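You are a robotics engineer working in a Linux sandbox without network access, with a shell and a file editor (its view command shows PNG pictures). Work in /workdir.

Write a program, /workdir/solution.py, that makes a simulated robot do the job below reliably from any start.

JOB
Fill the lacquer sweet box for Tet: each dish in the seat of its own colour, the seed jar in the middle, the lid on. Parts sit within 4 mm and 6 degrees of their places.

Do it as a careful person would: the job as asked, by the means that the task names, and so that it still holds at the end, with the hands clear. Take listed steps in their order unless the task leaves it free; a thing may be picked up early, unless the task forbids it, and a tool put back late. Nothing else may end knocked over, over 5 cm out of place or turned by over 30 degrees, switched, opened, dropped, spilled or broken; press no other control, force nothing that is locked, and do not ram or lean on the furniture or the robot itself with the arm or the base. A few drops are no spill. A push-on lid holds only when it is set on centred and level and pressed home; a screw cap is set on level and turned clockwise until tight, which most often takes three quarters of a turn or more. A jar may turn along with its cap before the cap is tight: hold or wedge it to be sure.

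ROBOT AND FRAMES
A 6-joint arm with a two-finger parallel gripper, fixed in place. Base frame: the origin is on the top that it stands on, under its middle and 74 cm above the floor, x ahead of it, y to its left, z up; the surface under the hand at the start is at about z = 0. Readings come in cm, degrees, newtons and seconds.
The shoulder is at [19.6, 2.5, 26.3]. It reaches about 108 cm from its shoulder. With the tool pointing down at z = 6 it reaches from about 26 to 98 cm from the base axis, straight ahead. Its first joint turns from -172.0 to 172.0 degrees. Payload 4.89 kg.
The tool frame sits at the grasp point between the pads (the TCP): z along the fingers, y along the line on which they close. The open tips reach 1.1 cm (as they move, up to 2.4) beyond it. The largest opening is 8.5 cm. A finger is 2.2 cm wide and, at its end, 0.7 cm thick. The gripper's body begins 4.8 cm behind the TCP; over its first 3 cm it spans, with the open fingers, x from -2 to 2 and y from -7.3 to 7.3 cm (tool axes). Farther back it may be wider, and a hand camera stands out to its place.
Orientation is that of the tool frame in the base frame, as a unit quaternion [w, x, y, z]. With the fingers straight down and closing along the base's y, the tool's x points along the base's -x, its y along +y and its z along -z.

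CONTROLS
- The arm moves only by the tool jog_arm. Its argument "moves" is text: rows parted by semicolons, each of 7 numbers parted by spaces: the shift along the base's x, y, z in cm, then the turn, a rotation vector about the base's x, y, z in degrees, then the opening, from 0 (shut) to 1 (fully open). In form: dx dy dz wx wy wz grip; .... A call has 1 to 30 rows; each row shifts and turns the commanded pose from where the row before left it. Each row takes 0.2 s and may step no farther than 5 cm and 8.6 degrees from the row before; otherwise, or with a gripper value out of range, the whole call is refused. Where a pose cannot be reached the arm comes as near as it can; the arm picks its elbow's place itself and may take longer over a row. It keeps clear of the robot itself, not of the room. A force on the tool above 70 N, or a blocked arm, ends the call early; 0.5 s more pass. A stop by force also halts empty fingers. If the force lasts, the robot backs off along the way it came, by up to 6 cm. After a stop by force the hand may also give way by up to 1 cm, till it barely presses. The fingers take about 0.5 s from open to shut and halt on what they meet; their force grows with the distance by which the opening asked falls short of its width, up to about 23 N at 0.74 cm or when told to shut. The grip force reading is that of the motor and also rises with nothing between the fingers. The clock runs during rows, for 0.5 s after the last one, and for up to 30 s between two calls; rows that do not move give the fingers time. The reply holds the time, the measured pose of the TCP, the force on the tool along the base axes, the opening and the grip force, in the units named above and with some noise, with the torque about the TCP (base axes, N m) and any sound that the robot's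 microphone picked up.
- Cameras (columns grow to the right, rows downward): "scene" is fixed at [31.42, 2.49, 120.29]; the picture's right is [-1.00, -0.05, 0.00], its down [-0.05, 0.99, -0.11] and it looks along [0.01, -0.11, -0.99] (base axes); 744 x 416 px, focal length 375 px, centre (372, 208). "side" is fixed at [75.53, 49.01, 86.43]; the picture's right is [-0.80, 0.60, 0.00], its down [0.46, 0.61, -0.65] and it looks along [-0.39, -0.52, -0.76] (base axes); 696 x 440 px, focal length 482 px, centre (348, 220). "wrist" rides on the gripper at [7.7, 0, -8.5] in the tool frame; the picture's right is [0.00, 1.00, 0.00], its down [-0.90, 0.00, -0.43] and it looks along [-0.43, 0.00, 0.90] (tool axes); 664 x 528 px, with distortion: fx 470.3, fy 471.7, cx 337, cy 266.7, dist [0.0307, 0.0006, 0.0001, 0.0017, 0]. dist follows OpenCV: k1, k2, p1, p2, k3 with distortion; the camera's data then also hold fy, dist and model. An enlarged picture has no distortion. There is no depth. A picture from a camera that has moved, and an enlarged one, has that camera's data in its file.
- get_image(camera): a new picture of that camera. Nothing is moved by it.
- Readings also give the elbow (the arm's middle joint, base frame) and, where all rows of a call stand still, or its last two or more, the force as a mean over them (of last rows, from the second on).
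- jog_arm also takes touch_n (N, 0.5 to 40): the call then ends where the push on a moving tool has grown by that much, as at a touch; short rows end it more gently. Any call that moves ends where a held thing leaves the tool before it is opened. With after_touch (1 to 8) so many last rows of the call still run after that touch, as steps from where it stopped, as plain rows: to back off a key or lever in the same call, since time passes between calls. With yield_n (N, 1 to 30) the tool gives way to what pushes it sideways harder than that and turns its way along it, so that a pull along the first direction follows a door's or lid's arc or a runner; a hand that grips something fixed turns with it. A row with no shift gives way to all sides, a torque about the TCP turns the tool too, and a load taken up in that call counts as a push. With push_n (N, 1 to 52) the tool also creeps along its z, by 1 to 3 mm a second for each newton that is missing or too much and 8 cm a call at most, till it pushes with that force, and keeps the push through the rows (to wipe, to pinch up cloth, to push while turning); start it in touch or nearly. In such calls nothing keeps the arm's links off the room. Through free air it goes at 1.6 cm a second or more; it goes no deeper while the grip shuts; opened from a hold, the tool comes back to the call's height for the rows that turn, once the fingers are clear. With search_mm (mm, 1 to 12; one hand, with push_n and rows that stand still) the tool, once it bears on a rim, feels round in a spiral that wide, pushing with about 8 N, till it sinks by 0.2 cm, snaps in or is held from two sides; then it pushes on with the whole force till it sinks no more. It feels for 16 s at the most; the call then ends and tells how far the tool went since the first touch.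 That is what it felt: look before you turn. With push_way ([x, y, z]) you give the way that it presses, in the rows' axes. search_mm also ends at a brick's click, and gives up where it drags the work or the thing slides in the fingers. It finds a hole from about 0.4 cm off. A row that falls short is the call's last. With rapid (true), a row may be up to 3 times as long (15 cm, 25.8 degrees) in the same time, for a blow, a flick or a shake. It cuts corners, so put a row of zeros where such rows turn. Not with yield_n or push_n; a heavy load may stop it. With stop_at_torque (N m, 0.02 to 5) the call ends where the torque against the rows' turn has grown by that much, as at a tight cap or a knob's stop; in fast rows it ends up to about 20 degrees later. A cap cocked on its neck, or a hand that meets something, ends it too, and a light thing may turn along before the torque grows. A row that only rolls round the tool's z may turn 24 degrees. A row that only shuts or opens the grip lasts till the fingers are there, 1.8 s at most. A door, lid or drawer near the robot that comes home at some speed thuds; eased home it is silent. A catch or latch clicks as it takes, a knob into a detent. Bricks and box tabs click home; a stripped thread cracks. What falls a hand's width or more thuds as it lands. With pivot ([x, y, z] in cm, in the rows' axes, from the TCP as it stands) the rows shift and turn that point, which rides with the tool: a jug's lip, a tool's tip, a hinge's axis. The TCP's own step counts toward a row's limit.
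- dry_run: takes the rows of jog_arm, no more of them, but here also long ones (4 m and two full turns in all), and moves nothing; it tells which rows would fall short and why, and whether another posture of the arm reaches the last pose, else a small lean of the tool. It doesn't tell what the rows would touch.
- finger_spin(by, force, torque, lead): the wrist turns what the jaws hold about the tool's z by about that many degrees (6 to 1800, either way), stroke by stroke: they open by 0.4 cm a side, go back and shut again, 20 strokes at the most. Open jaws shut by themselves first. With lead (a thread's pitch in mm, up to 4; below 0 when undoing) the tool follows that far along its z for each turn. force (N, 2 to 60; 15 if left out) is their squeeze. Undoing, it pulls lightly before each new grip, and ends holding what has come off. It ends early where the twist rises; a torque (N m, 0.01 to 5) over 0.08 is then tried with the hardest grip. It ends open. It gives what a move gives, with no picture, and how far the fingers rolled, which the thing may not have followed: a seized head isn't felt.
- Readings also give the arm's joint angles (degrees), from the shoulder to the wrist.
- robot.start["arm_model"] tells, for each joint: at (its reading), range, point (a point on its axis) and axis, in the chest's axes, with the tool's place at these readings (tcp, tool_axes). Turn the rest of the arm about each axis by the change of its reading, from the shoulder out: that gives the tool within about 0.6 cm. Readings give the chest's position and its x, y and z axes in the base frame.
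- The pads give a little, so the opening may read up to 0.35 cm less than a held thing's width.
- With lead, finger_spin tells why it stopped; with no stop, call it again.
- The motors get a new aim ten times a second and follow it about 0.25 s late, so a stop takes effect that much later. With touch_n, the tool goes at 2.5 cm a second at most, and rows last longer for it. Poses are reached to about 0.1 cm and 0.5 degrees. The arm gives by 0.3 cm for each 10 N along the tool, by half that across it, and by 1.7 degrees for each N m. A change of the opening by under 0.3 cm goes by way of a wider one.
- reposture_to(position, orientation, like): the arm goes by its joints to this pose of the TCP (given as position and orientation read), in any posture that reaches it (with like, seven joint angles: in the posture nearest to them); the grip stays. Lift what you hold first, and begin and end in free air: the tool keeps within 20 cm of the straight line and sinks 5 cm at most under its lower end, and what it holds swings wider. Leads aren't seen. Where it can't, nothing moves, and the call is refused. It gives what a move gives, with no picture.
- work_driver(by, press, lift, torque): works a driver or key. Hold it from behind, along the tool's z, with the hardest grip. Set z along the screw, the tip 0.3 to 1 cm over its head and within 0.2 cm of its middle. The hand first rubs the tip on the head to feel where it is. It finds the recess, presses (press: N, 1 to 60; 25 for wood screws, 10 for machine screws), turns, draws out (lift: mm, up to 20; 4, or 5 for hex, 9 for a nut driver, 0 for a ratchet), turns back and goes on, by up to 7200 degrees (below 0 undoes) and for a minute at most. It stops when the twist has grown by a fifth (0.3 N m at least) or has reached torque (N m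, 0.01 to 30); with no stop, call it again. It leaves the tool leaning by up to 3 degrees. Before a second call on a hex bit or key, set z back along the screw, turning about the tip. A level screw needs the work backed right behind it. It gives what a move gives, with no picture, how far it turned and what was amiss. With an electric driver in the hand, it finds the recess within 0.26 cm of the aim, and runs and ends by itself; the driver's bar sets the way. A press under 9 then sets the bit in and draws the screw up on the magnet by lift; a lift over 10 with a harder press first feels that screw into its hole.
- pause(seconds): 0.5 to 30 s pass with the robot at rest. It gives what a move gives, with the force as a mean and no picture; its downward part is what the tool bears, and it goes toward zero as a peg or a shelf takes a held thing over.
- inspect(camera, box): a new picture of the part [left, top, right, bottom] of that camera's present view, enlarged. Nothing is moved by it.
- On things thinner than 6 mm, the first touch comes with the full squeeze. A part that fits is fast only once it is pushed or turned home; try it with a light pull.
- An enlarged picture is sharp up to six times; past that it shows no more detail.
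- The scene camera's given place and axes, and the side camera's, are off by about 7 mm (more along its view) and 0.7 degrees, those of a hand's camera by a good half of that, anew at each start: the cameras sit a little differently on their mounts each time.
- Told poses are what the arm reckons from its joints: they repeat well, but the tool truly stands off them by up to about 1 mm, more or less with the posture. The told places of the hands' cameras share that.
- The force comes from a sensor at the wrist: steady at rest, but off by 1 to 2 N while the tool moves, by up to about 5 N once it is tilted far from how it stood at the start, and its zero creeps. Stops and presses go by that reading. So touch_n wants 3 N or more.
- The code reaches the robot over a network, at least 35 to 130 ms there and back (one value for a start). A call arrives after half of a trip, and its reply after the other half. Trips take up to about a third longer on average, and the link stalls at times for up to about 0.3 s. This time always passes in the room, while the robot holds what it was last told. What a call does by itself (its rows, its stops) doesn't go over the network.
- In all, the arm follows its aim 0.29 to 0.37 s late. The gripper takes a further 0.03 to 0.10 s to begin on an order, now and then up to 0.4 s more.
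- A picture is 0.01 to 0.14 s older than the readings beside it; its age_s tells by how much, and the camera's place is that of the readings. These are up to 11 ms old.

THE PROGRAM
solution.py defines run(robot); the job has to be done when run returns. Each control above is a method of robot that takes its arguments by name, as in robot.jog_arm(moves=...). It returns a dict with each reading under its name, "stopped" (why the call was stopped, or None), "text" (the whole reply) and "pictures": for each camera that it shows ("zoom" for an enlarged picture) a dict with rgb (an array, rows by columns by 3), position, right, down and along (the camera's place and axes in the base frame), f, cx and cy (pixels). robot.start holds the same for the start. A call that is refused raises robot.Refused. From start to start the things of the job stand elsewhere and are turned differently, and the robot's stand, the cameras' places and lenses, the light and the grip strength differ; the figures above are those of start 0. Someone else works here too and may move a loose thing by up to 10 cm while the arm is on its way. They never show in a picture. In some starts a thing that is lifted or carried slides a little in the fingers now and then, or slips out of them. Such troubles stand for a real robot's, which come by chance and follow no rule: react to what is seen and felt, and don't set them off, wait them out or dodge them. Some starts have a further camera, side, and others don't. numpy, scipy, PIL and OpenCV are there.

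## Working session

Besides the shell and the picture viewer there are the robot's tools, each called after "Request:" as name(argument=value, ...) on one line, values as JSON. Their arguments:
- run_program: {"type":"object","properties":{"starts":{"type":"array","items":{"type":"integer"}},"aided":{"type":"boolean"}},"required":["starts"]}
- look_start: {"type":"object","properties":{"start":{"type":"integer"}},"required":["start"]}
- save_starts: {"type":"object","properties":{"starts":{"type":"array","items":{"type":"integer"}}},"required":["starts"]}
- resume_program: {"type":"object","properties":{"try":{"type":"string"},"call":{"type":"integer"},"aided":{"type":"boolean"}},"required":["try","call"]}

Start 0 reads:
time: 0.0
position: [29.33, -51.56, 25.3]
orientation: [0.0, 0.0, 1.0, 0.0]
force: [0.0, 0.0, 0.0]
torque: [0.0, 0.0, 0.0]
opening: 8.53
gripper_force: 0.1
joint angles: [-79.3, 13.9, 0.0, 103.6, 117.4, 90.0, -79.3]
elbow: [8.6, -9.89, 67.6]
chest position: [0.03, 0.01, 26.3]
chest axes: [[1.0, 0.0, 0.0], [0.0, 1.0, 0.0], [0.0, 0.0, 1.0]]
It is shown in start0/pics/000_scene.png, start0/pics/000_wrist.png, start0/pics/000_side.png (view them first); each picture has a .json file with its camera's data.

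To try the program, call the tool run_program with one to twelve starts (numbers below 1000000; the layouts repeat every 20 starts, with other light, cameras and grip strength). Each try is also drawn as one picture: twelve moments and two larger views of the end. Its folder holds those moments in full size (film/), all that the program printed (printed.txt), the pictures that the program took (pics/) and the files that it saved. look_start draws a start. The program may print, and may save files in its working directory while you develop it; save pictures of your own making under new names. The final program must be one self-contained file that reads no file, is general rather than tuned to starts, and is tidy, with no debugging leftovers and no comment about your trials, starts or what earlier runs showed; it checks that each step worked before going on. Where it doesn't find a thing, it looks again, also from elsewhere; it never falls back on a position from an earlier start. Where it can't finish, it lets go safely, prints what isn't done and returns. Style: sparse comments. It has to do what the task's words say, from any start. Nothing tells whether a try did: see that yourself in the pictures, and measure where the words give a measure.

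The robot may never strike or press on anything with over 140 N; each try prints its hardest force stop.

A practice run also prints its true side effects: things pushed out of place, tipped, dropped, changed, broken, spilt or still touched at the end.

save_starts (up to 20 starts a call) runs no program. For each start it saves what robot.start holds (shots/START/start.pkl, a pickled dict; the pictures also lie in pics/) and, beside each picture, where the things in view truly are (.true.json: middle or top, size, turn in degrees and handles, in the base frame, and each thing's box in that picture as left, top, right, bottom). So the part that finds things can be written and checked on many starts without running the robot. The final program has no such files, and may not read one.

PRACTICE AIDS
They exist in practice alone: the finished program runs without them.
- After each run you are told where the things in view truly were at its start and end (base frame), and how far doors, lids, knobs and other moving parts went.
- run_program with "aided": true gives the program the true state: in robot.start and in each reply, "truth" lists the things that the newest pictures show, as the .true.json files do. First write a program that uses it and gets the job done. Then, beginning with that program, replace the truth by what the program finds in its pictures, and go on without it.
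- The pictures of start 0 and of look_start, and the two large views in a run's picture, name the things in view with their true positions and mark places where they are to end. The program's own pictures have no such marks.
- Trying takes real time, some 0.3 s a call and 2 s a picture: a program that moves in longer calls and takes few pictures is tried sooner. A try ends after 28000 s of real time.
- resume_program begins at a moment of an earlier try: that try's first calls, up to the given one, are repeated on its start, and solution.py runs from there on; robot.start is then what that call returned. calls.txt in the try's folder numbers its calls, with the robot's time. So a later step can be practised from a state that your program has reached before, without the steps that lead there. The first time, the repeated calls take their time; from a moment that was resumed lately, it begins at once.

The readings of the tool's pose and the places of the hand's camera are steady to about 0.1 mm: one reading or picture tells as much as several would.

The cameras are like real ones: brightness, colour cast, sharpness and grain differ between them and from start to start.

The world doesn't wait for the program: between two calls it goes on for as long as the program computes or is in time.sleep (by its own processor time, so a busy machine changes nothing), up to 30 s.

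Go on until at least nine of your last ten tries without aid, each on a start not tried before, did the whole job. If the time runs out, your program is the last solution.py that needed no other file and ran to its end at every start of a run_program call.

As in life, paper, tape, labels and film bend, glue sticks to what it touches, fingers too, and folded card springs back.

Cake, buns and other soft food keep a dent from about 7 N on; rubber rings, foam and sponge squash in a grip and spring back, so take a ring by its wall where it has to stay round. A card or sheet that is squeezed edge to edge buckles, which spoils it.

```bash
cd /workdir; ls -laR . | head -50; cat start0/pics/*.json; nproc; python3 -V; pip list 2>/dev/null
```

```text
.:
total 16
drwxr-xr-x  4 agent agent 4096 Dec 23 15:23 .
drwxr-xr-x 22 root  root  4096 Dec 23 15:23 ..
drwxr-xr-x  2 agent agent 4096 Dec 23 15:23 pics
drwxr-xr-x  3 agent agent 4096 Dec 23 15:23 start0

./pics:
total 8
drwxr-xr-x 2 agent agent 4096 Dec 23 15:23 .
drwxr-xr-x 4 agent agent 4096 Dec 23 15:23 ..

./start0:
total 12
drwxr-xr-x 3 agent agent 4096 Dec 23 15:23 .
drwxr-xr-x 4 agent agent 4096 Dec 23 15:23 ..
drwxr-xr-x 2 agent agent 4096 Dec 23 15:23 pics

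./start0/pics:
total 1440
drwxr-xr-x 2 agent agent   4096 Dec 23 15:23 .
drwxr-xr-x 3 agent agent   4096 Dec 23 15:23 ..
-rw-r--r-- 1 agent agent    195 Jan  1  1970 000_scene.json
-rw-r--r-- 1 agent agent 438491 Jan  1  1970 000_scene.png
-rw-r--r-- 1 agent agent    194 Jan  1  1970 000_side.json
-rw-r--r-- 1 agent agent 503770 Jan  1  1970 000_side.png
-rw-r--r-- 1 agent agent    270 Jan  1  1970 000_wrist.json
-rw-r--r-- 1 agent agent 505495 Jan  1  1970 000_wrist.png
{"position": [31.42, 2.49, 120.29], "right": [-0.9988, -0.0487, 0.0], "down": [-0.0485, 0.993, -0.1077], "along": [0.0052, -0.1075, -0.9942], "f": 374.6, "cx": 372.0, "cy": 208.0, "age_s": 0.029}{"position": [75.53, 49.01, 86.43], "right": [-0.8017, 0.5977, 0.0], "down": [0.4553, 0.6107, -0.6479], "along": [-0.3873, -0.5194, -0.7617], "f": 482.2, "cx": 348.0, "cy": 220.0, "age_s": 0.02}{"position": [21.77, -51.64, 33.73], "right": [-0.001, 1.0, -0.001], "down": [0.9034, 0.0013, 0.4288], "along": [0.4288, -0.0005, -0.9035], "f": 470.3, "cx": 337.0, "cy": 266.7, "fy": 471.7, "dist": [0.0307, 0.0006, 0.0001, 0.0017, 0], "model": "radial", "age_s": 0.015}2
Python 3.13.15
```

View /workdir/start0/pics/000_scene.png

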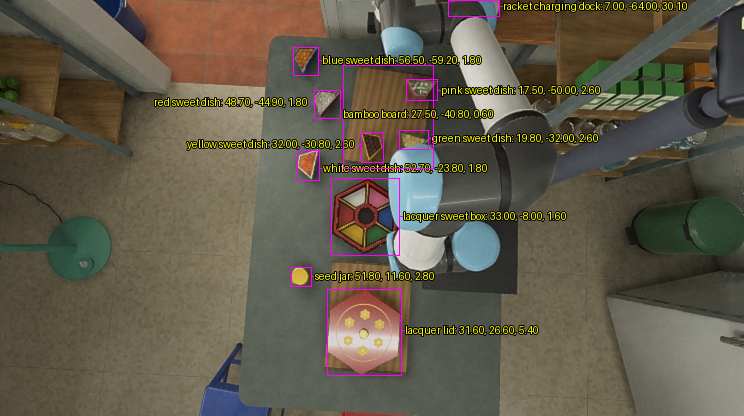

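View /workdir/start0/pics/000_wrist.png

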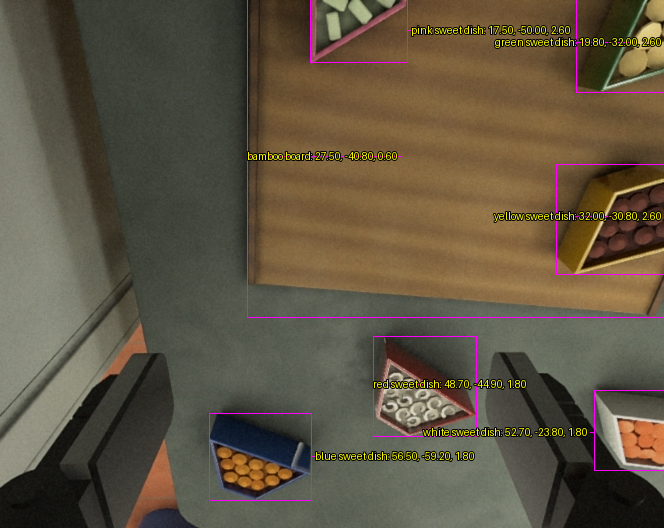

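View /workdir/start0/pics/000_side.png

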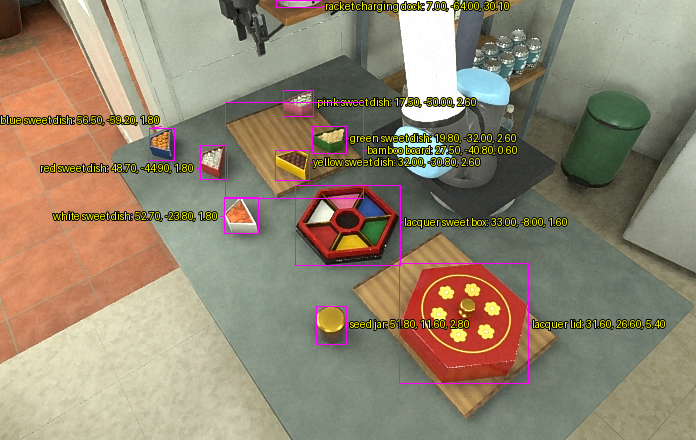

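Request:
save_starts(starts=[0,1,2,3,4,5,6,7,8,9,10,11,12,13,14,15,16,17,18,19])

```text
shots/0: start.pkl, pics/000_scene.true.json, pics/000_wrist.true.json, pics/000_side.true.json
shots/1: start.pkl, pics/000_scene.true.json, pics/000_wrist.true.json, pics/000_side.true.json
shots/2: start.pkl, pics/000_scene.true.json, pics/000_wrist.true.json, pics/000_side.true.json
shots/3: start.pkl, pics/000_scene.true.json, pics/000_wrist.true.json, pics/000_side.true.json
shots/4: start.pkl, pics/000_scene.true.json, pics/000_wrist.true.json, pics/000_side.true.json
shots/5: start.pkl, pics/000_scene.true.json, pics/000_wrist.true.json, pics/000_side.true.json
shots/6: start.pkl, pics/000_scene.true.json, pics/000_wrist.true.json, pics/000_side.true.json
shots/7: start.pkl, pics/000_scene.true.json, pics/000_wrist.true.json, pics/000_side.true.json
shots/8: start.pkl, pics/000_scene.true.json, pics/000_wrist.true.json, pics/000_side.true.json
shots/9: start.pkl, pics/000_scene.true.json, pics/000_wrist.true.json, pics/000_side.true.json
shots/10: start.pkl, pics/000_scene.true.json, pics/000_wrist.true.json, pics/000_side.true.json
shots/11: start.pkl, pics/000_scene.true.json, pics/000_wrist.true.json, pics/000_side.true.json
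shots/12: start.pkl, pics/000_scene.true.json, pics/000_wrist.true.json, pics/000_side.true.json
shots/13: start.pkl, pics/000_scene.true.json, pics/000_wrist.true.json, pics/000_side.true.json
shots/14: start.pkl, pics/000_scene.true.json, pics/000_wrist.true.json, pics/000_side.true.json
shots/15: start.pkl, pics/000_scene.true.json, pics/000_wrist.true.json, pics/000_side.true.json
shots/16: start.pkl, pics/000_scene.true.json, pics/000_wrist.true.json, pics/000_side.true.json
shots/17: start.pkl, pics/000_scene.true.json, pics/000_wrist.true.json, pics/000_side.true.json
shots/18: start.pkl, pics/000_scene.true.json, pics/000_wrist.true.json, pics/000_side.true.json
shots/19: start.pkl, pics/000_scene.true.json, pics/000_wrist.true.json, pics/000_side.true.json
```

```bash
cd /workdir; ls -R shots | head -40; cat shots/0/pics/*scene.true.json; python3 -c "
import numpy, scipy, cv2, PIL; print(numpy.__version__, scipy.__version__, cv2.__version__, PIL.__version__)"; free -g
```

```text
shots:
0
1
10
11
12
13
14
15
16
17
18
19
2
3
4
5
6
7
8
9

shots/0:
pics
start.pkl

shots/0/pics:
000_scene.json
000_scene.png
000_scene.true.json
000_side.json
000_side.png
000_side.true.json
000_wrist.json
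000_wrist.png
000_wrist.true.json

shots/1:
pics
start.pkl
{"time_s": 0.0, "things": [{"name": "lacquer sweet box", "centre": [33.0, -8.0, 1.6], "size": [24.5, 21.2, 3.2], "yaw": 90.0, "tilt": 0, "foot_top_z": [0.0, 3.2], "box": [331, 178, 399, 255]}, {"name": "blue sweet dish", "centre": [56.5, -59.2, 1.8], "size": [9.7, 5.3, 3.6], "yaw": -116.0, "tilt": 0, "foot_top_z": [0.0, 3.6], "box": [293, 47, 318, 75]}, {"name": "red sweet dish", "centre": [48.7, -44.9, 1.8], "size": [9.7, 5.3, 3.6], "yaw": -127.0, "tilt": 0, "foot_top_z": [0.0, 3.6], "box": [314, 90, 340, 118]}, {"name": "white sweet dish", "centre": [52.7, -23.8, 1.8], "size": [9.7, 5.3, 3.6], "yaw": -98.0, "tilt": 0, "foot_top_z": [0.0, 3.6], "box": [297, 150, 319, 180]}, {"name": "green sweet dish", "centre": [19.8, -32.0, 2.6], "size": [9.7, 5.3, 3.6], "yaw": -14.0, "tilt": 0, "foot_top_z": [0.8, 4.4], "box": [399, 130, 428, 149]}, {"name": "pink sweet dish", "centre": [17.5, -50.0, 2.6], "size": [9.7, 5.3, 3.6], "yaw": -2.0, "tilt": 0, "foot_top_z": [0.8, 4.4], "box": [406, 79, 437, 100]}, {"name": "yellow sweet dish", "centre": [32.0, -30.8, 2.6], "size": [9.7, 5.3, 3.6], "yaw": 108.0, "tilt": 0, "foot_top_z": [0.8, 4.4], "box": [361, 132, 383, 162]}, {"name": "seed jar", "centre": [51.8, 11.6, 2.8], "size": [5.5, 5.5, 5.6], "yaw": 96.0, "tilt": 0, "foot_top_z": [0.0, 5.6], "box": [291, 267, 311, 286]}, {"name": "lacquer lid", "centre": [31.6, 26.6, 5.4], "size": [24.0, 20.8, 9.1], "yaw": 89.0, "tilt": 0, "foot_top_z": [0.8, 9.9], "box": [327, 289, 401, 375]}, {"name": "racket charging dock", "centre": [7.0, -64.0, 30.1], "size": [13.6, 13.6, 8.1], "yaw": -180.0, "tilt": 0, "foot_top_z": [26.0, 34.1], "box": [448, 0, 499, 16]}, {"name": "bamboo board", "centre": [27.5, -40.8, 0.6], "size": [33.0, 25.0, 1.2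], "yaw": 85.0, "tilt": 0, "foot_top_z": [0.0, 1.2], "box": [343, 65, 433, 168]}]}2.3.5 1.16.1 4.12.0 12.3.0
               total        used        free      shared  buff/cache   available
Mem:               3           0           3           0           0           3
Swap:              0           0           0
```

```bash
cd /workdir; cat > show.py <<'E'
import pickle, json, glob, numpy as np
for s in range(20):
    d=pickle.load(open(f'shots/{s}/start.pkl','rb'))
    print('==',s,d['position'],d['orientation'],d['joint angles'] if 'joint angles' in d else '', list(d['pictures']), [ (k,v['rgb'].shape,v['f'],v['position']) for k,v in d['pictures'].items()])
    T={}
    for f in glob.glob(f'shots/{s}/pics/*.true.json'):
        for t in json.load(open(f))['things']: T[t['name']]=t
    for n,t in sorted(T.items()): print('   ',n,t['centre'],t['size'],t['yaw'],t['foot_top_z'], {k:v for k,v in t.items() if k not in('name','centre','size','yaw','foot_top_z','box','tilt')})
d=pickle.load(open(f'shots/0/start.pkl','rb'))
print({k:v for k,v in d.items() if k!='pictures'})
E
python3 show.py
```

```text
== 0 [29.33, -51.56, 25.3] [0.0, 0.0, 1.0, 0.0] [-79.3, 13.9, 0.0, 103.6, 117.4, 90.0, -79.3] ['scene', 'wrist', 'side'] [('scene', (416, 744, 3), 374.6, array([ 31.42,   2.49, 120.29])), ('wrist', (528, 664, 3), 470.3, array([ 21.77, -51.64,  33.73])), ('side', (440, 696, 3), 482.2, array([75.53, 49.01, 86.43]))]
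    bamboo board [27.5, -40.8, 0.6] [33.0, 25.0, 1.2] 85.0 [0.0, 1.2] {}
    blue sweet dish [56.5, -59.2, 1.8] [9.7, 5.3, 3.6] -116.0 [0.0, 3.6] {}
    green sweet dish [19.8, -32.0, 2.6] [9.7, 5.3, 3.6] -14.0 [0.8, 4.4] {}
    lacquer lid [31.6, 26.6, 5.4] [24.0, 20.8, 9.1] 89.0 [0.8, 9.9] {}
    lacquer sweet box [33.0, -8.0, 1.6] [24.5, 21.2, 3.2] 90.0 [0.0, 3.2] {}
    pink sweet dish [17.5, -50.0, 2.6] [9.7, 5.3, 3.6] -2.0 [0.8, 4.4] {}
    racket charging dock [7.0, -64.0, 30.1] [13.6, 13.6, 8.1] -180.0 [26.0, 34.1] {}
    red sweet dish [48.7, -44.9, 1.8] [9.7, 5.3, 3.6] -127.0 [0.0, 3.6] {}
    seed jar [51.8, 11.6, 2.8] [5.5, 5.5, 5.6] 96.0 [0.0, 5.6] {}
    white sweet dish [52.7, -23.8, 1.8] [9.7, 5.3, 3.6] -98.0 [0.0, 3.6] {}
    yellow sweet dish [32.0, -30.8, 2.6] [9.7, 5.3, 3.6] 108.0 [0.8, 4.4] {}
== 1 [49.58, 14.09, 27.5] [0.0, 0.0, 1.0, 0.0] [0.9, -2.0, 0.0, 117.8, 115.8, 90.0, 0.9] ['scene', 'wrist', 'side'] [('scene', (416, 744, 3), 571.5, array([ -8.14, -12.87, 145.82])), ('wrist', (528, 664, 3), 470.3, array([41.68, 14.2 , 35.86])), ('side', (440, 696, 3), 545.7, array([103.14, -34.29,  77.54]))]
    bamboo board [29.7, 23.6, 0.6] [33.0, 25.0, 1.2] 83.0 [0.0, 1.2] {}
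    blue sweet dish [51.5, -49.1, 1.8] [9.7, 5.3, 3.6] 168.0 [0.0, 3.6] {}
    green sweet dish [21.2, -53.4, 2.6] [9.7, 5.3, 3.6] -129.0 [0.8, 4.4] {}
    lacquer lid [31.3, 27.0, 5.4] [24.0, 20.8, 9.1] 83.0 [0.8, 9.9] {}
    lacquer sweet box [33.0, -8.0, 1.6] [24.5, 21.2, 3.2] 90.0 [0.0, 3.2] {}
    pink sweet dish [18.0, -39.8, 2.6] [9.7, 5.3, 3.6] -163.0 [0.8, 4.4] {}
    red sweet dish [52.2, -38.6, 1.8] [9.7, 5.3, 3.6] 178.0 [0.0, 3.6] {}
    seed jar [48.1, -1.0, 2.8] [5.5, 5.5, 5.6] 8.0 [0.0, 5.6] {}
    white sweet dish [55.0, -23.3, 1.8] [9.7, 5.3, 3.6] 110.0 [0.0, 3.6] {}
    yellow sweet dish [28.2, -33.0, 2.6] [9.7, 5.3, 3.6] -92.0 [0.8, 4.4] {}
== 2 [48.72, -16.07, 27.99] [0.001, -0.001, 1.0, -0.001] [-37.7, -2.6, 0.0, 117.7, 115.2, 90.0, -37.8] ['scene', 'wrist', 'side'] [('scene', (416, 744, 3), 571.5, array([ 58.16, -39.83, 140.8 ])), ('wrist', (528, 664, 3), 470.3, array([ 41.02, -15.92,  36.37])), ('side', (440, 696, 3), 568.8, array([ 80.25, -60.44,  76.47]))]
    bamboo board [24.2, -41.0, 0.6] [33.0, 25.0, 1.2] 94.0 [0.0, 1.2] {}
    blue sweet dish [34.0, -50.9, 2.6] [9.7, 5.3, 3.6] 94.0 [0.8, 4.4] {}
    green sweet dish [24.1, -53.0, 2.6] [9.7, 5.3, 3.6] 152.0 [0.8, 4.4] {}
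    lacquer lid [27.2, 27.0, 5.4] [24.0, 20.8, 9.1] 90.0 [0.8, 9.9] {}
    lacquer sweet box [35.4, -7.9, 1.6] [24.5, 21.2, 3.2] 11.0 [0.0, 3.2] {}
    pink sweet dish [24.7, -41.0, 2.6] [9.7, 5.3, 3.6] 94.0 [0.8, 4.4] {}
    red sweet dish [46.4, -35.9, 1.8] [9.7, 5.3, 3.6] 82.0 [0.0, 3.6] {}
    seed jar [47.7, 12.3, 2.8] [5.5, 5.5, 5.6] -162.0 [0.0, 5.6] {}
    white sweet dish [32.4, -29.9, 2.6] [9.7, 5.3, 3.6] 94.0 [0.8, 4.4] {}
    yellow sweet dish [18.5, -31.1, 2.6] [9.7, 5.3, 3.6] 169.0 [0.8, 4.4] {}
== 3 [30.61, -54.17, 28.08] [0.0, 0.0, 1.0, 0.0] [-78.6, 16.0, 0.0, 96.3, 112.3, 90.0, -78.6] ['scene', 'wrist', 'side'] [('scene', (416, 744, 3), 499.0, array([ 58.26, -78.8 , 106.08])), ('wrist', (528, 664, 3), 470.3, array([ 23.03, -54.28,  36.48])), ('side', (440, 696, 3), 604.4, array([110.  , -37.27,  74.95]))]
    bamboo board [28.0, -82.9, 0.6] [33.0, 25.0, 1.2] 89.0 [0.0, 1.2] {}
    blue sweet dish [50.5, -86.8, 1.8] [9.7, 5.3, 3.6] -56.0 [0.0, 3.6] {}
    green sweet dish [25.9, -71.2, 2.6] [9.7, 5.3, 3.6] -157.0 [0.8, 4.5] {}
    lacquer lid [33.1, -17.8, 5.4] [24.0, 20.8, 9.1] -1.0 [0.8, 9.9] {}
    lacquer sweet box [32.4, -47.2, 1.6] [24.5, 21.2, 3.2] 89.0 [0.0, 3.2] {}
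    pink sweet dish [24.2, -91.0, 2.6] [9.7, 5.3, 3.6] -74.0 [0.8, 4.4] {}
    red sweet dish [37.0, -83.1, 2.6] [9.7, 5.3, 3.6] -91.0 [0.8, 4.4] {}
    seed jar [50.1, -48.1, 2.8] [5.5, 5.5, 5.6] 11.0 [0.0, 5.6] {}
    white sweet dish [37.2, -72.6, 2.6] [9.7, 5.3, 3.6] 89.0 [0.8, 4.4] {}
    yellow sweet dish [51.5, -60.3, 1.8] [9.7, 5.3, 3.6] 39.0 [0.0, 3.6] {}
== 4 [43.24, 7.96, 33.38] [0.001, -0.001, 1.0, 0.0] [-8.5, -17.0, 0.0, 120.8, 103.9, 90.0, -8.7] ['scene', 'wrist', 'side'] [('scene', (416, 744, 3), 531.4, array([ 12.57, -10.58, 116.59])), ('wrist', (528, 664, 3), 470.3, array([35.66,  8.02, 41.79])), ('side', (440, 696, 3), 527.0, array([ 84.  , -58.21,  84.28]))]
    bamboo board [27.3, 25.0, 0.6] [33.0, 25.0, 1.2] 78.0 [0.0, 1.2] {}
    blue sweet dish [50.4, -32.3, 1.8] [9.7, 5.3, 3.6] -5.0 [0.0, 3.6] {}
    green sweet dish [23.2, -51.3, 2.6] [9.7, 5.3, 3.6] 122.0 [0.8, 4.4] {}
    lacquer lid [39.3, 27.6, 5.4] [24.0, 20.8, 9.1] -10.0 [0.8, 9.9] {}
    lacquer sweet box [33.0, -8.0, 1.6] [24.5, 21.2, 3.2] 90.0 [0.0, 3.2] {}
    pink sweet dish [34.0, -39.4, 2.6] [9.7, 5.3, 3.6] -171.0 [0.8, 4.4] {}
    red sweet dish [49.3, -42.5, 1.8] [9.7, 5.3, 3.6] 102.0 [0.0, 3.6] {}
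    seed jar [18.5, 19.5, 3.6] [5.5, 5.5, 5.6] 138.0 [0.8, 6.4] {}
    white sweet dish [21.7, -30.0, 2.6] [9.7, 5.3, 3.6] -6.0 [0.8, 4.4] {}
    yellow sweet dish [31.2, -29.1, 2.6] [9.7, 5.3, 3.6] -92.0 [0.8, 4.4] {}
== 5 [49.39, -16.46, 29.06] [0.0, 0.0, 1.0, 0.0] [-37.5, -2.1, 0.0, 115.4, 113.3, 90.0, -37.6] ['scene', 'wrist', 'side'] [('scene', (416, 744, 3), 392.5, array([ 30.71,  32.25, 109.26])), ('wrist', (528, 664, 3), 470.3, array([ 41.64, -16.58,  37.47])), ('side', (440, 696, 3), 588.3, array([ 80.05, -32.72,  95.18]))]
    bamboo board [28.4, -32.5, 0.6] [33.0, 25.0, 1.2] 105.0 [0.0, 1.2] {}
    blue sweet dish [44.0, -35.4, 2.3] [9.7, 5.3, 3.6] -55.0 [-0.3, 4.8] {}
    green sweet dish [29.0, -45.1, 2.6] [9.7, 5.3, 3.6] -167.0 [0.8, 4.4] {}
    lacquer lid [32.2, 37.0, 5.4] [24.0, 20.8, 9.1] 90.0 [0.8, 9.9] {}
    lacquer sweet box [44.8, 1.9, 1.6] [24.5, 21.2, 3.2] -165.0 [0.0, 3.2] {}
    pink sweet dish [28.9, -32.4, 2.6] [9.7, 5.3, 3.6] 105.0 [0.8, 4.4] {}
    red sweet dish [55.9, -23.1, 1.8] [9.7, 5.3, 3.6] 100.0 [0.0, 3.6] {}
    seed jar [51.2, 23.3, 2.8] [5.5, 5.5, 5.6] 117.0 [0.0, 5.6] {}
    white sweet dish [17.9, -26.2, 2.6] [9.7, 5.3, 3.6] 136.0 [0.8, 4.4] {}
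    yellow sweet dish [35.8, -21.5, 2.6] [9.7, 5.3, 3.6] 132.0 [0.8, 4.4] {}
== 6 [56.07, -6.98, 28.54] [0.0, 0.0, 1.0, 0.0] [-23.3, 4.0, 0.0, 110.0, 114.0, 90.1, -23.3] ['scene', 'wrist', 'side'] [('scene', (416, 744, 3), 441.8, array([ 37.38,  19.53, 147.05])), ('wrist', (528, 664, 3), 470.3, array([48.42, -6.82, 36.97])), ('side', (440, 696, 3), 554.4, array([ 99.84, -58.85,  72.6 ]))]
    blue sweet dish [34.0, -63.8, 2.6] [9.7, 5.3, 3.6] 4.0 [0.8, 4.4] {}
    green sweet dish [19.2, -61.1, 2.6] [9.7, 5.3, 3.6] 166.0 [0.8, 4.4] {}
    lacquer lid [34.1, 19.7, 5.4] [24.0, 20.8, 9.1] 104.0 [0.8, 9.9] {}
    lacquer sweet box [32.2, -19.8, 1.6] [24.5, 21.2, 3.2] 95.0 [0.0, 3.2] {}
    pink sweet dish [28.7, -53.0, 2.6] [9.7, 5.3, 3.6] 98.0 [0.8, 4.4] {}
    red sweet dish [37.1, -51.7, 2.6] [9.7, 5.3, 3.6] -82.0 [0.8, 4.4] {}
    seed jar [52.9, -4.0, 2.8] [5.5, 5.5, 5.6] 128.0 [0.0, 5.6] {}
    white sweet dish [17.9, -47.5, 2.6] [9.7, 5.3, 3.6] 95.0 [0.8, 4.4] {}
    yellow sweet dish [51.1, -48.4, 1.8] [9.7, 5.3, 3.6] -36.0 [0.0, 3.6] {}
== 7 [55.42, -0.35, 30.76] [0.0, 0.0, 1.0, 0.0] [-16.1, 1.2, 0.0, 109.5, 110.6, 90.0, -16.2] ['scene', 'wrist', 'side'] [('scene', (416, 744, 3), 571.5, array([ 75.36, -28.19, 140.45])), ('wrist', (528, 664, 3), 470.3, array([47.67, -0.15, 39.18])), ('side', (440, 696, 3), 424.6, array([41.53, 57.88, 86.71]))]
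    blue sweet dish [51.6, -40.0, 1.8] [9.7, 5.3, 3.6] -22.0 [0.0, 3.6] {}
    green sweet dish [27.8, -52.3, 2.6] [9.7, 5.3, 3.6] -147.0 [0.8, 4.4] {}
    lacquer lid [29.3, 27.0, 5.4] [24.0, 20.8, 9.1] 86.0 [0.8, 9.9] {}
    lacquer sweet box [32.4, -8.8, 1.6] [24.5, 21.2, 3.2] 87.0 [0.0, 3.2] {}
    pink sweet dish [31.5, -39.5, 2.6] [9.7, 5.3, 3.6] 90.0 [0.8, 4.4] {}
    red sweet dish [47.8, -52.3, 2.1] [9.7, 5.3, 3.6] -13.0 [-0.4, 4.5] {}
    seed jar [59.6, 3.1, 2.8] [5.5, 5.5, 5.6] 110.0 [0.0, 5.6] {}
    white sweet dish [43.7, -27.2, 2.6] [9.7, 5.3, 3.6] 14.0 [-0.1, 5.3] {}
    yellow sweet dish [21.6, -31.6, 2.6] [9.7, 5.3, 3.6] -161.0 [0.8, 4.4] {}
== 8 [33.26, -44.05, 34.97] [0.0, 0.0, 1.0, 0.0] [-73.2, 2.8, 0.0, 101.4, 104.1, 90.0, -73.3] ['scene', 'wrist', 'side'] [('scene', (416, 744, 3), 511.1, array([ 57.05, -12.02, 111.68])), ('wrist', (528, 664, 3), 470.3, array([ 25.59, -44.24,  43.39])), ('side', (440, 696, 3), 604.4, array([138.6 ,  10.15,  88.4 ]))]
    bamboo board [27.6, -40.0, 0.6] [33.0, 25.0, 1.2] 81.0 [0.0, 1.2] {}
    blue sweet dish [50.4, -50.8, 1.8] [9.7, 5.3, 3.6] -38.0 [0.0, 3.6] {}
    green sweet dish [26.5, -50.5, 2.6] [9.7, 5.3, 3.6] -99.0 [0.8, 4.4] {}
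    lacquer lid [29.4, 27.1, 5.4] [24.0, 20.8, 9.1] 86.0 [0.8, 9.9] {}
    lacquer sweet box [41.4, -7.5, 1.6] [24.5, 21.2, 3.2] -170.0 [0.0, 3.2] {}
    mosquito racket [7.0, -64.0, 50.9] [19.0, 2.6, 45.9] 180.0 [28.0, 73.9] {'handles': [[7.0, -64.0, 40.0]]}
    pink sweet dish [28.1, -40.1, 2.6] [9.7, 5.3, 3.6] 81.0 [0.8, 4.4] {}
    racket charging dock [7.0, -64.0, 30.1] [13.6, 13.6, 8.1] -180.0 [26.0, 34.1] {}
    red sweet dish [36.1, -31.5, 2.6] [9.7, 5.3, 3.6] 4.0 [0.8, 4.4] {}
    seed jar [47.1, 12.6, 2.8] [5.5, 5.5, 5.6] 148.0 [0.0, 5.6] {}
    white sweet dish [52.4, -36.3, 1.8] [9.7, 5.3, 3.6] 117.0 [0.0, 3.6] {}
    yellow sweet dish [19.4, -32.7, 2.6] [9.7, 5.3, 3.6] -109.0 [0.8, 4.4] {}
== 9 [38.28, 44.15, 27.42] [0.001, -0.001, 1.0, 0.0] [39.7, 10.1, 0.0, 104.8, 115.0, 90.0, 39.5] ['scene', 'wrist', 'side'] [('scene', (416, 744, 3), 515.9, array([ 78.73,   5.03, 145.77])), ('wrist', (528, 664, 3), 470.3, array([30.72, 44.07, 35.82])), ('side', (440, 696, 3), 467.4, array([99.27, 28.13, 91.43]))]
    bamboo board [5.3, 38.5, 0.6] [33.0, 25.0, 1.2] 135.0 [0.0, 1.2] {}
    blue sweet dish [60.2, -4.9, 2.6] [9.7, 5.3, 3.6] 152.0 [0.8, 4.4] {}
    green sweet dish [79.6, -2.6, 1.8] [9.7, 5.3, 3.6] -17.0 [0.0, 3.6] {}
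    lacquer lid [3.7, 41.9, 5.4] [24.0, 20.8, 9.1] 135.0 [0.8, 9.9] {}
    lacquer sweet box [28.3, 17.3, 1.6] [24.5, 21.2, 3.2] 134.0 [0.0, 3.2] {}
    pink sweet dish [52.5, -17.8, 2.6] [9.7, 5.3, 3.6] 54.0 [0.8, 4.4] {}
    red sweet dish [63.8, 5.6, 1.8] [9.7, 5.3, 3.6] 129.0 [0.0, 3.6] {}
    seed jar [38.9, 44.3, 2.8] [5.5, 5.5, 5.6] 7.0 [0.0, 5.6] {}
    white sweet dish [55.6, 19.3, 1.8] [9.7, 5.3, 3.6] -104.0 [0.0, 3.6] {}
    yellow sweet dish [39.4, -9.4, 2.6] [9.7, 5.3, 3.6] -79.0 [0.8, 4.4] {}
== 10 [40.87, -19.41, 28.03] [-0.001, 0.001, 1.0, -0.001] [-48.6, -11.3, 0.0, 124.9, 113.7, 90.1, -48.5] ['scene', 'wrist', 'side'] [('scene', (416, 744, 3), 570.1, array([ 59.03, -36.85, 142.39])), ('wrist', (528, 664, 3), 470.3, array([ 33.05, -19.49,  36.45])), ('side', (440, 696, 3), 604.4, array([ 99.38, -88.73,  89.85]))]
    bamboo board [27.1, -35.7, 0.6] [33.0, 25.0, 1.2] 81.0 [0.0, 1.2] {}
    blue sweet dish [50.9, -30.6, 1.8] [9.7, 5.3, 3.6] -14.0 [0.0, 3.6] {}
    green sweet dish [46.4, -46.3, 1.8] [9.7, 5.3, 3.6] -131.0 [0.0, 3.6] {}
    lacquer lid [34.1, 32.0, 5.4] [24.0, 20.8, 9.1] 8.0 [0.8, 9.9] {}
    lacquer sweet box [33.0, -3.0, 1.6] [24.5, 21.2, 3.2] 90.0 [0.0, 3.2] {}
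    pink sweet dish [16.8, -41.7, 2.6] [9.7, 5.3, 3.6] 99.0 [0.8, 4.4] {}
    red sweet dish [28.9, -41.1, 2.6] [9.7, 5.3, 3.6] -35.0 [0.8, 4.4] {}
    seed jar [49.2, 3.2, 2.8] [5.5, 5.5, 5.6] 172.0 [0.0, 5.6] {}
    white sweet dish [37.2, -29.5, 2.6] [9.7, 5.3, 3.6] 77.0 [0.8, 4.4] {}
    yellow sweet dish [22.2, -27.2, 2.6] [9.7, 5.3, 3.6] 132.0 [0.8, 4.4] {}
== 11 [42.07, -31.73, 26.02] [0.0, 0.0, 1.0, 0.0] [-57.5, 2.2, 0.0, 116.1, 118.3, 90.0, -57.5] ['scene', 'wrist', 'side'] [('scene', (416, 744, 3), 411.1, array([ 36.38,  20.01, 110.29])), ('wrist', (528, 664, 3), 470.3, array([ 34.46, -31.53,  34.43])), ('side', (440, 696, 3), 604.4, array([ 88.05,  50.08, 121.06]))]
    bamboo board [28.8, -42.1, 0.6] [33.0, 25.0, 1.2] 84.0 [0.0, 1.2] {}
    blue sweet dish [25.5, -53.4, 2.6] [9.7, 5.3, 3.6] 139.0 [0.8, 4.4] {}
    green sweet dish [52.0, -33.4, 1.8] [9.7, 5.3, 3.6] -86.0 [0.0, 3.6] {}
    lacquer lid [31.6, 26.3, 5.4] [24.0, 20.8, 9.1] 87.0 [0.8, 9.9] {}
    lacquer sweet box [36.2, -7.5, 1.6] [24.5, 21.2, 3.2] 3.0 [0.0, 3.2] {}
    pink sweet dish [20.5, -32.5, 2.6] [9.7, 5.3, 3.6] -158.0 [0.8, 4.4] {}
    red sweet dish [37.7, -43.1, 2.6] [9.7, 5.3, 3.6] -96.0 [0.8, 4.4] {}
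    seed jar [50.5, 18.2, 2.8] [5.5, 5.5, 5.6] -170.0 [0.0, 5.6] {}
    white sweet dish [50.1, -46.9, 1.8] [9.7, 5.3, 3.6] 75.0 [0.0, 3.6] {}
    yellow sweet dish [30.4, -31.8, 2.6] [9.7, 5.3, 3.6] -96.0 [0.8, 4.4] {}
== 12 [40.78, -21.02, 27.66] [0.0, 0.0, 1.0, 0.0] [-50.4, -9.9, 0.0, 124.5, 114.6, 90.0, -50.4] ['scene', 'wrist', 'side'] [('scene', (416, 744, 3), 571.5, array([ 51.43, -14.8 , 148.52])), ('wrist', (528, 664, 3), 470.3, array([ 33.01, -20.88,  36.08])), ('side', (440, 696, 3), 483.0, array([ 92.59, -39.32,  86.66]))]
    bamboo board [31.0, -39.5, 0.6] [33.0, 25.0, 1.2] 90.0 [0.0, 1.2] {}
    blue sweet dish [57.4, -49.3, 1.8] [9.7, 5.3, 3.6] -179.0 [0.0, 3.6] {}
    green sweet dish [52.0, -26.1, 1.8] [9.7, 5.3, 3.6] -134.0 [0.0, 3.6] {}
    lacquer lid [29.7, 26.4, 5.4] [24.0, 20.8, 9.1] 91.0 [0.8, 9.9] {}
    lacquer sweet box [33.0, -8.0, 1.6] [24.5, 21.2, 3.2] 90.0 [0.0, 3.2] {}
    pink sweet dish [26.3, -42.1, 2.6] [9.7, 5.3, 3.6] -102.0 [0.8, 4.4] {}
    red sweet dish [40.0, -39.5, 2.6] [9.7, 5.3, 3.6] -90.0 [0.8, 4.4] {}
    seed jar [54.8, 0.7, 2.8] [5.5, 5.5, 5.6] -44.0 [0.0, 5.6] {}
    white sweet dish [38.3, -30.2, 2.6] [9.7, 5.3, 3.6] -2.0 [0.8, 4.4] {}
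    yellow sweet dish [25.1, -29.3, 2.6] [9.7, 5.3, 3.6] -174.0 [0.8, 4.4] {}
== 13 [60.49, 19.98, 29.56] [-0.001, 0.002, 1.0, 0.001] [6.8, 13.4, 0.0, 97.4, 110.7, 89.9, 6.9] ['scene', 'wrist', 'side'] [('scene', (416, 744, 3), 515.0, array([ 49.17,  -6.12, 111.32])), ('wrist', (528, 664, 3), 470.3, array([52.89, 19.87, 38.  ])), ('side', (440, 696, 3), 604.4, array([ 99.59, -68.07, 111.21]))]
    bamboo board [31.5, 23.9, 0.6] [33.0, 25.0, 1.2] 89.0 [0.0, 1.2] {}
    blue sweet dish [40.0, -50.0, 2.6] [9.7, 5.3, 3.6] 90.0 [0.8, 4.4] {}
    green sweet dish [52.0, -44.3, 1.8] [9.7, 5.3, 3.6] 48.0 [0.0, 3.6] {}
    lacquer lid [32.7, 27.4, 5.4] [24.0, 20.8, 9.1] 89.0 [0.8, 9.9] {}
    lacquer sweet box [39.8, -7.5, 1.6] [24.5, 21.2, 3.2] 90.0 [0.0, 3.2] {}
    pink sweet dish [25.3, -48.0, 2.6] [9.7, 5.3, 3.6] -150.0 [0.8, 4.4] {}
    red sweet dish [40.0, -39.5, 2.6] [9.7, 5.3, 3.6] -90.0 [0.8, 4.4] {}
    seed jar [56.5, 1.4, 2.8] [5.5, 5.5, 5.6] -150.0 [0.0, 5.6] {}
    white sweet dish [57.1, -18.0, 1.8] [9.7, 5.3, 3.6] -8.0 [0.0, 3.6] {}
    yellow sweet dish [25.8, -28.2, 2.6] [9.7, 5.3, 3.6] 79.0 [0.8, 4.4] {}
== 14 [75.85, 6.53, 15.57] [0.001, 0.0, 1.0, 0.0] [-5.7, 36.8, 0.0, 84.9, 121.7, 90.0, -5.7] ['scene', 'wrist', 'side'] [('scene', (416, 744, 3), 430.7, array([ 50.6 , -24.27, 122.83])), ('wrist', (528, 664, 3), 470.3, array([68.09,  6.68, 23.95])), ('side', (440, 696, 3), 604.4, array([135.35, -39.31, 126.21]))]
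    blue sweet dish [40.0, -94.3, 2.6] [9.7, 5.3, 3.6] 106.0 [0.8, 4.4] {}
    green sweet dish [29.6, -91.8, 2.6] [9.7, 5.3, 3.6] -92.0 [0.8, 4.4] {}
    lacquer lid [35.1, -12.3, 5.4] [24.0, 20.8, 9.1] -84.0 [0.8, 9.9] {}
    lacquer sweet box [32.6, -47.1, 1.6] [24.5, 21.2, 3.2] 90.0 [0.0, 3.2] {}
    pink sweet dish [19.8, -86.8, 2.6] [9.7, 5.3, 3.6] 100.0 [0.8, 4.4] {}
    red sweet dish [30.8, -82.6, 2.6] [9.7, 5.3, 3.6] -180.0 [0.8, 4.4] {}
    seed jar [49.0, -40.1, 2.8] [5.5, 5.5, 5.6] 144.0 [0.0, 5.6] {}
    white sweet dish [57.1, -57.7, 1.8] [9.7, 5.3, 3.6] -159.0 [0.0, 3.6] {}
    yellow sweet dish [22.5, -74.4, 2.6] [9.7, 5.3, 3.6] 172.0 [0.8, 4.4] {}
== 15 [40.0, -23.22, 26.4] [0.0, 0.001, 1.0, 0.0] [-53.4, -8.1, 0.0, 125.1, 116.9, 90.0, -53.3] ['scene', 'wrist', 'side'] [('scene', (416, 744, 3), 571.5, array([ 78.89,  -9.  , 142.31])), ('wrist', (528, 664, 3), 470.3, array([ 32.48, -23.21,  34.8 ])), ('side', (440, 696, 3), 572.5, array([112.46,  20.52,  65.99]))]
    bamboo board [29.1, -46.1, 0.6] [33.0, 25.0, 1.2] 88.0 [0.0, 1.2] {}
    blue sweet dish [20.0, -38.9, 2.6] [9.7, 5.3, 3.6] -43.0 [0.8, 4.4] {}
    green sweet dish [48.5, -46.0, 1.8] [9.7, 5.3, 3.6] -92.0 [0.0, 3.6] {}
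    lacquer lid [33.7, 23.3, 5.4] [24.0, 20.8, 9.1] 121.0 [0.8, 9.9] {}
    lacquer sweet box [32.2, -14.2, 1.6] [24.5, 21.2, 3.2] 93.0 [0.0, 3.2] {}
    pink sweet dish [19.2, -50.4, 2.6] [9.7, 5.3, 3.6] 23.0 [0.8, 4.4] {}
    red sweet dish [32.3, -52.6, 2.6] [9.7, 5.3, 3.6] -178.0 [0.8, 4.4] {}
    seed jar [52.5, -21.2, 2.8] [5.5, 5.5, 5.6] -29.0 [0.0, 5.6] {}
    white sweet dish [44.6, -34.6, 2.2] [9.7, 5.3, 3.6] -41.0 [-0.5, 5.0] {}
    yellow sweet dish [30.1, -35.7, 2.6] [9.7, 5.3, 3.6] -92.0 [0.8, 4.4] {}
== 16 [48.93, 9.6, 32.59] [0.0, 0.001, 1.0, 0.0] [-5.1, -7.5, 0.0, 114.8, 107.3, 90.0, -5.0] ['scene', 'wrist', 'side'] [('scene', (416, 744, 3), 544.6, array([ 27.22, -17.95, 115.47])), ('wrist', (528, 664, 3), 470.3, array([41.25,  9.78, 40.99])), ('side', (440, 696, 3), 604.4, array([135.16,  -7.22, 101.89]))]
    bamboo board [31.0, 22.5, 0.6] [33.0, 25.0, 1.2] 91.0 [0.0, 1.2] {}
    blue sweet dish [53.2, -54.7, 1.8] [9.7, 5.3, 3.6] 10.0 [0.0, 3.6] {}
    green sweet dish [28.7, -48.5, 2.6] [9.7, 5.3, 3.6] -80.0 [0.8, 4.4] {}
    lacquer lid [32.2, 26.0, 5.4] [24.0, 20.8, 9.1] 91.0 [0.8, 9.9] {}
    lacquer sweet box [33.0, -8.0, 1.6] [24.5, 21.2, 3.2] 90.0 [0.0, 3.2] {}
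    pink sweet dish [49.7, -38.7, 1.8] [9.7, 5.3, 3.6] 37.0 [0.0, 3.6] {}
    red sweet dish [40.0, -39.5, 2.6] [9.7, 5.3, 3.6] -90.0 [0.8, 4.4] {}
    seed jar [49.2, -1.9, 2.8] [5.5, 5.5, 5.6] -71.0 [0.0, 5.6] {}
    white sweet dish [23.4, -32.7, 2.6] [9.7, 5.3, 3.6] 76.0 [0.8, 4.4] {}
    yellow sweet dish [48.7, -25.2, 1.9] [9.7, 5.3, 3.6] -168.0 [-0.2, 4.0] {}
== 17 [56.82, -1.88, 29.75] [0.0, 0.0, 1.0, -0.001] [-17.4, 3.7, 0.0, 108.4, 112.1, 90.1, -17.4] ['scene', 'wrist', 'side'] [('scene', (416, 744, 3), 571.5, array([  4.18,  11.17, 145.35])), ('wrist', (528, 664, 3), 470.3, array([49.31, -1.77, 38.17])), ('side', (440, 696, 3), 479.3, array([ 71.93, -73.85,  74.  ]))]
    blue sweet dish [22.0, -53.2, 2.6] [9.7, 5.3, 3.6] -1.0 [0.8, 4.4] {}
    green sweet dish [19.8, -33.4, 2.6] [9.7, 5.3, 3.6] 155.0 [0.8, 4.4] {}
    lacquer lid [32.2, 27.0, 5.4] [24.0, 20.8, 9.1] 90.0 [0.8, 9.9] {}
    lacquer sweet box [33.1, -7.3, 1.6] [24.5, 21.2, 3.2] 87.0 [0.0, 3.2] {}
    pink sweet dish [51.1, -34.0, 1.8] [9.7, 5.3, 3.6] -124.0 [0.0, 3.6] {}
    red sweet dish [25.4, -44.8, 2.6] [9.7, 5.3, 3.6] 163.0 [0.8, 4.4] {}
    seed jar [53.8, -2.5, 2.8] [5.5, 5.5, 5.6] -109.0 [0.0, 5.6] {}
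    white sweet dish [38.3, -30.1, 2.6] [9.7, 5.3, 3.6] 88.0 [0.8, 4.4] {}
    yellow sweet dish [40.1, -52.4, 2.6] [9.7, 5.3, 3.6] 80.0 [0.8, 4.4] {}
== 18 [45.83, -30.55, 28.31] [0.0, 0.0, 1.0, 0.0] [-53.0, 3.6, 0.0, 110.8, 114.4, 90.0, -52.9] ['scene', 'wrist', 'side'] [('scene', (416, 744, 3), 554.9, array([95.04, 40.93, 76.6 ])), ('wrist', (528, 664, 3), 470.3, array([ 38.22, -30.68,  36.73])), ('side', (440, 696, 3), 604.4, array([144.05, -17.86,  97.15]))]
    bamboo board [31.0, -39.5, 0.6] [33.0, 25.0, 1.2] 90.0 [0.0, 1.2] {}
    blue sweet dish [26.8, -27.9, 2.6] [9.7, 5.3, 3.6] -177.0 [0.8, 4.4] {}
    green sweet dish [32.6, -61.1, 1.8] [9.7, 5.3, 3.6] 4.0 [0.0, 3.6] {}
    lacquer lid [29.9, 25.9, 5.4] [24.0, 20.8, 9.1] 87.0 [0.8, 9.9] {}
    lacquer sweet box [38.7, -9.5, 1.6] [24.5, 21.2, 3.2] -5.0 [0.0, 3.2] {}
    pink sweet dish [50.3, -49.1, 1.8] [9.7, 5.3, 3.6] -55.0 [0.0, 3.6] {}
    red sweet dish [31.6, -38.2, 2.6] [9.7, 5.3, 3.6] 102.0 [0.8, 4.4] {}
    seed jar [57.7, 2.8, 2.8] [5.5, 5.5, 5.6] 21.0 [0.0, 5.6] {}
    white sweet dish [21.0, -43.3, 2.6] [9.7, 5.3, 3.6] 58.0 [0.8, 4.4] {}
    yellow sweet dish [51.3, -37.2, 1.8] [9.7, 5.3, 3.6] -153.0 [0.0, 3.6] {}
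== 19 [17.21, -43.96, 34.97] [0.0, 0.0, 1.0, 0.0] [-92.9, -6.4, 0.0, 110.2, 103.8, 90.0, -92.9] ['scene', 'wrist', 'side'] [('scene', (416, 744, 3), 571.5, array([ 72.43,  -6.52, 144.29])), ('wrist', (528, 664, 3), 470.3, array([  9.59, -44.07,  43.4 ])), ('side', (440, 696, 3), 570.3, array([101.32,   7.53,  84.12]))]
    bamboo board [27.7, -40.7, 0.6] [33.0, 25.0, 1.2] 93.0 [0.0, 1.2] {}
    blue sweet dish [34.9, -51.6, 2.6] [9.7, 5.3, 3.6] 2.0 [0.8, 4.4] {}
    green sweet dish [22.7, -49.0, 2.6] [9.7, 5.3, 3.6] -176.0 [0.8, 4.4] {}
    lacquer lid [32.2, 27.0, 5.4] [24.0, 20.8, 9.1] 90.0 [0.8, 9.9] {}
    lacquer sweet box [34.3, -8.7, 1.6] [24.5, 21.2, 3.2] 95.0 [0.0, 3.2] {}
    mosquito racket [7.0, -64.0, 50.9] [19.0, 2.6, 45.9] 180.0 [28.0, 73.9] {'handles': [[7.0, -64.0, 40.0]]}
    pink sweet dish [55.3, -51.3, 1.8] [9.7, 5.3, 3.6] 9.0 [0.0, 3.6] {}
    racket charging dock [7.0, -64.0, 30.1] [13.6, 13.6, 8.1] -180.0 [26.0, 34.1] {}
    red sweet dish [36.7, -40.2, 2.6] [9.7, 5.3, 3.6] -87.0 [0.8, 4.4] {}
    seed jar [53.4, 12.8, 2.8] [5.5, 5.5, 5.6] -142.0 [0.0, 5.6] {}
    white sweet dish [49.0, -28.9, 1.8] [9.7, 5.3, 3.6] 90.0 [0.0, 3.6] {}
    yellow sweet dish [27.4, -39.4, 2.6] [9.7, 5.3, 3.6] -97.0 [0.8, 4.4] {}
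{'stopped': None, 'text': 'time: 0.0\nposition: [29.33, -51.56, 25.3]\norientation: [0.0, 0.0, 1.0, 0.0]\nforce: [0.0, 0.0, 0.0]\ntorque: [0.0, 0.0, 0.0]\nopening: 8.53\ngripper_force: 0.1\njoint angles: [-79.3, 13.9, 0.0, 103.6, 117.4, 90.0, -79.3]\nelbow: [8.6, -9.89, 67.6]\nchest position: [0.03, 0.01, 26.3]\nchest axes: [[1.0, 0.0, 0.0], [0.0, 1.0, 0.0], [0.0, 0.0, 1.0]]', 'time': 0.0, 'position': [29.33, -51.56, 25.3], 'orientation': [0.0, 0.0, 1.0, 0.0], 'force': [0.0, 0.0, 0.0], 'torque': [0.0, 0.0, 0.0], 'opening': 8.53, 'gripper_force': 0.1, 'joint angles': [-79.3, 13.9, 0.0, 103.6, 117.4, 90.0, -79.3], 'elbow': [8.6, -9.89, 67.6], 'chest position': [0.03, 0.01, 26.3], 'chest axes': [[1.0, 0.0, 0.0], [0.0, 1.0, 0.0], [0.0, 0.0, 1.0]], 'arm_model': {'at': [-79.32, 13.86, 0.0, 103.56, 117.44, 90.04, -79.34], 'range': [[-170.0, 170.0], [-95.0, 112.0], [0.0, 0.0], [2.0, 164.0], [-66.0, 273.0], [-170.0, 170.0], [-175.0, 175.0]], 'point': [[6.0, 0.0, 0.0], [19.56, 2.56, 0.0], [19.56, 2.56, 0.0], [8.58, -9.88, 41.27], [15.02, -44.07, 23.21], [27.5, -41.72, 23.21], [29.35, -51.55, 13.22]], 'axis': [[0.0, 0.0, 1.0], [0.9827, 0.1853, 0.0], [0.0, 0.0, 0.0], [0.9827, 0.1853, 0.0], [-0.9827, -0.1853, 0.0], [-0.1853, 0.9827, -0.0003], [-0.0007, -0.0004, -1.0]], 'slides': [False, False, False, False, False, False, False], 'tcp': [29.34, -51.55, -0.99], 'tool_axes': [[-1.0, -0.0003, 0.0007], [-0.0003, 1.0, -0.0004], [-0.0007, -0.0004, -1.0]]}}
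```

```bash
cd /workdir; cat > mont.py <<'E'
import pickle, numpy as np, cv2
for cam in ('scene','side'):
  for k in range(0,20,10):
    ims=[]
    for s in range(k,k+10):
        d=pickle.load(open(f'shots/{s}/start.pkl','rb'))
        im=d['pictures'][cam]['rgb'][:,:,::-1].copy()
        cv2.putText(im,str(s),(5,25),0,0.9,(0,255,255),2)
        ims.append(im)
    cv2.imwrite(f'pics/m_{cam}_{k}.png',np.vstack([np.hstack(ims[i:i+2]) for i in range(0,10,2)]))
E
python3 mont.py
```

```text
(no output)
```

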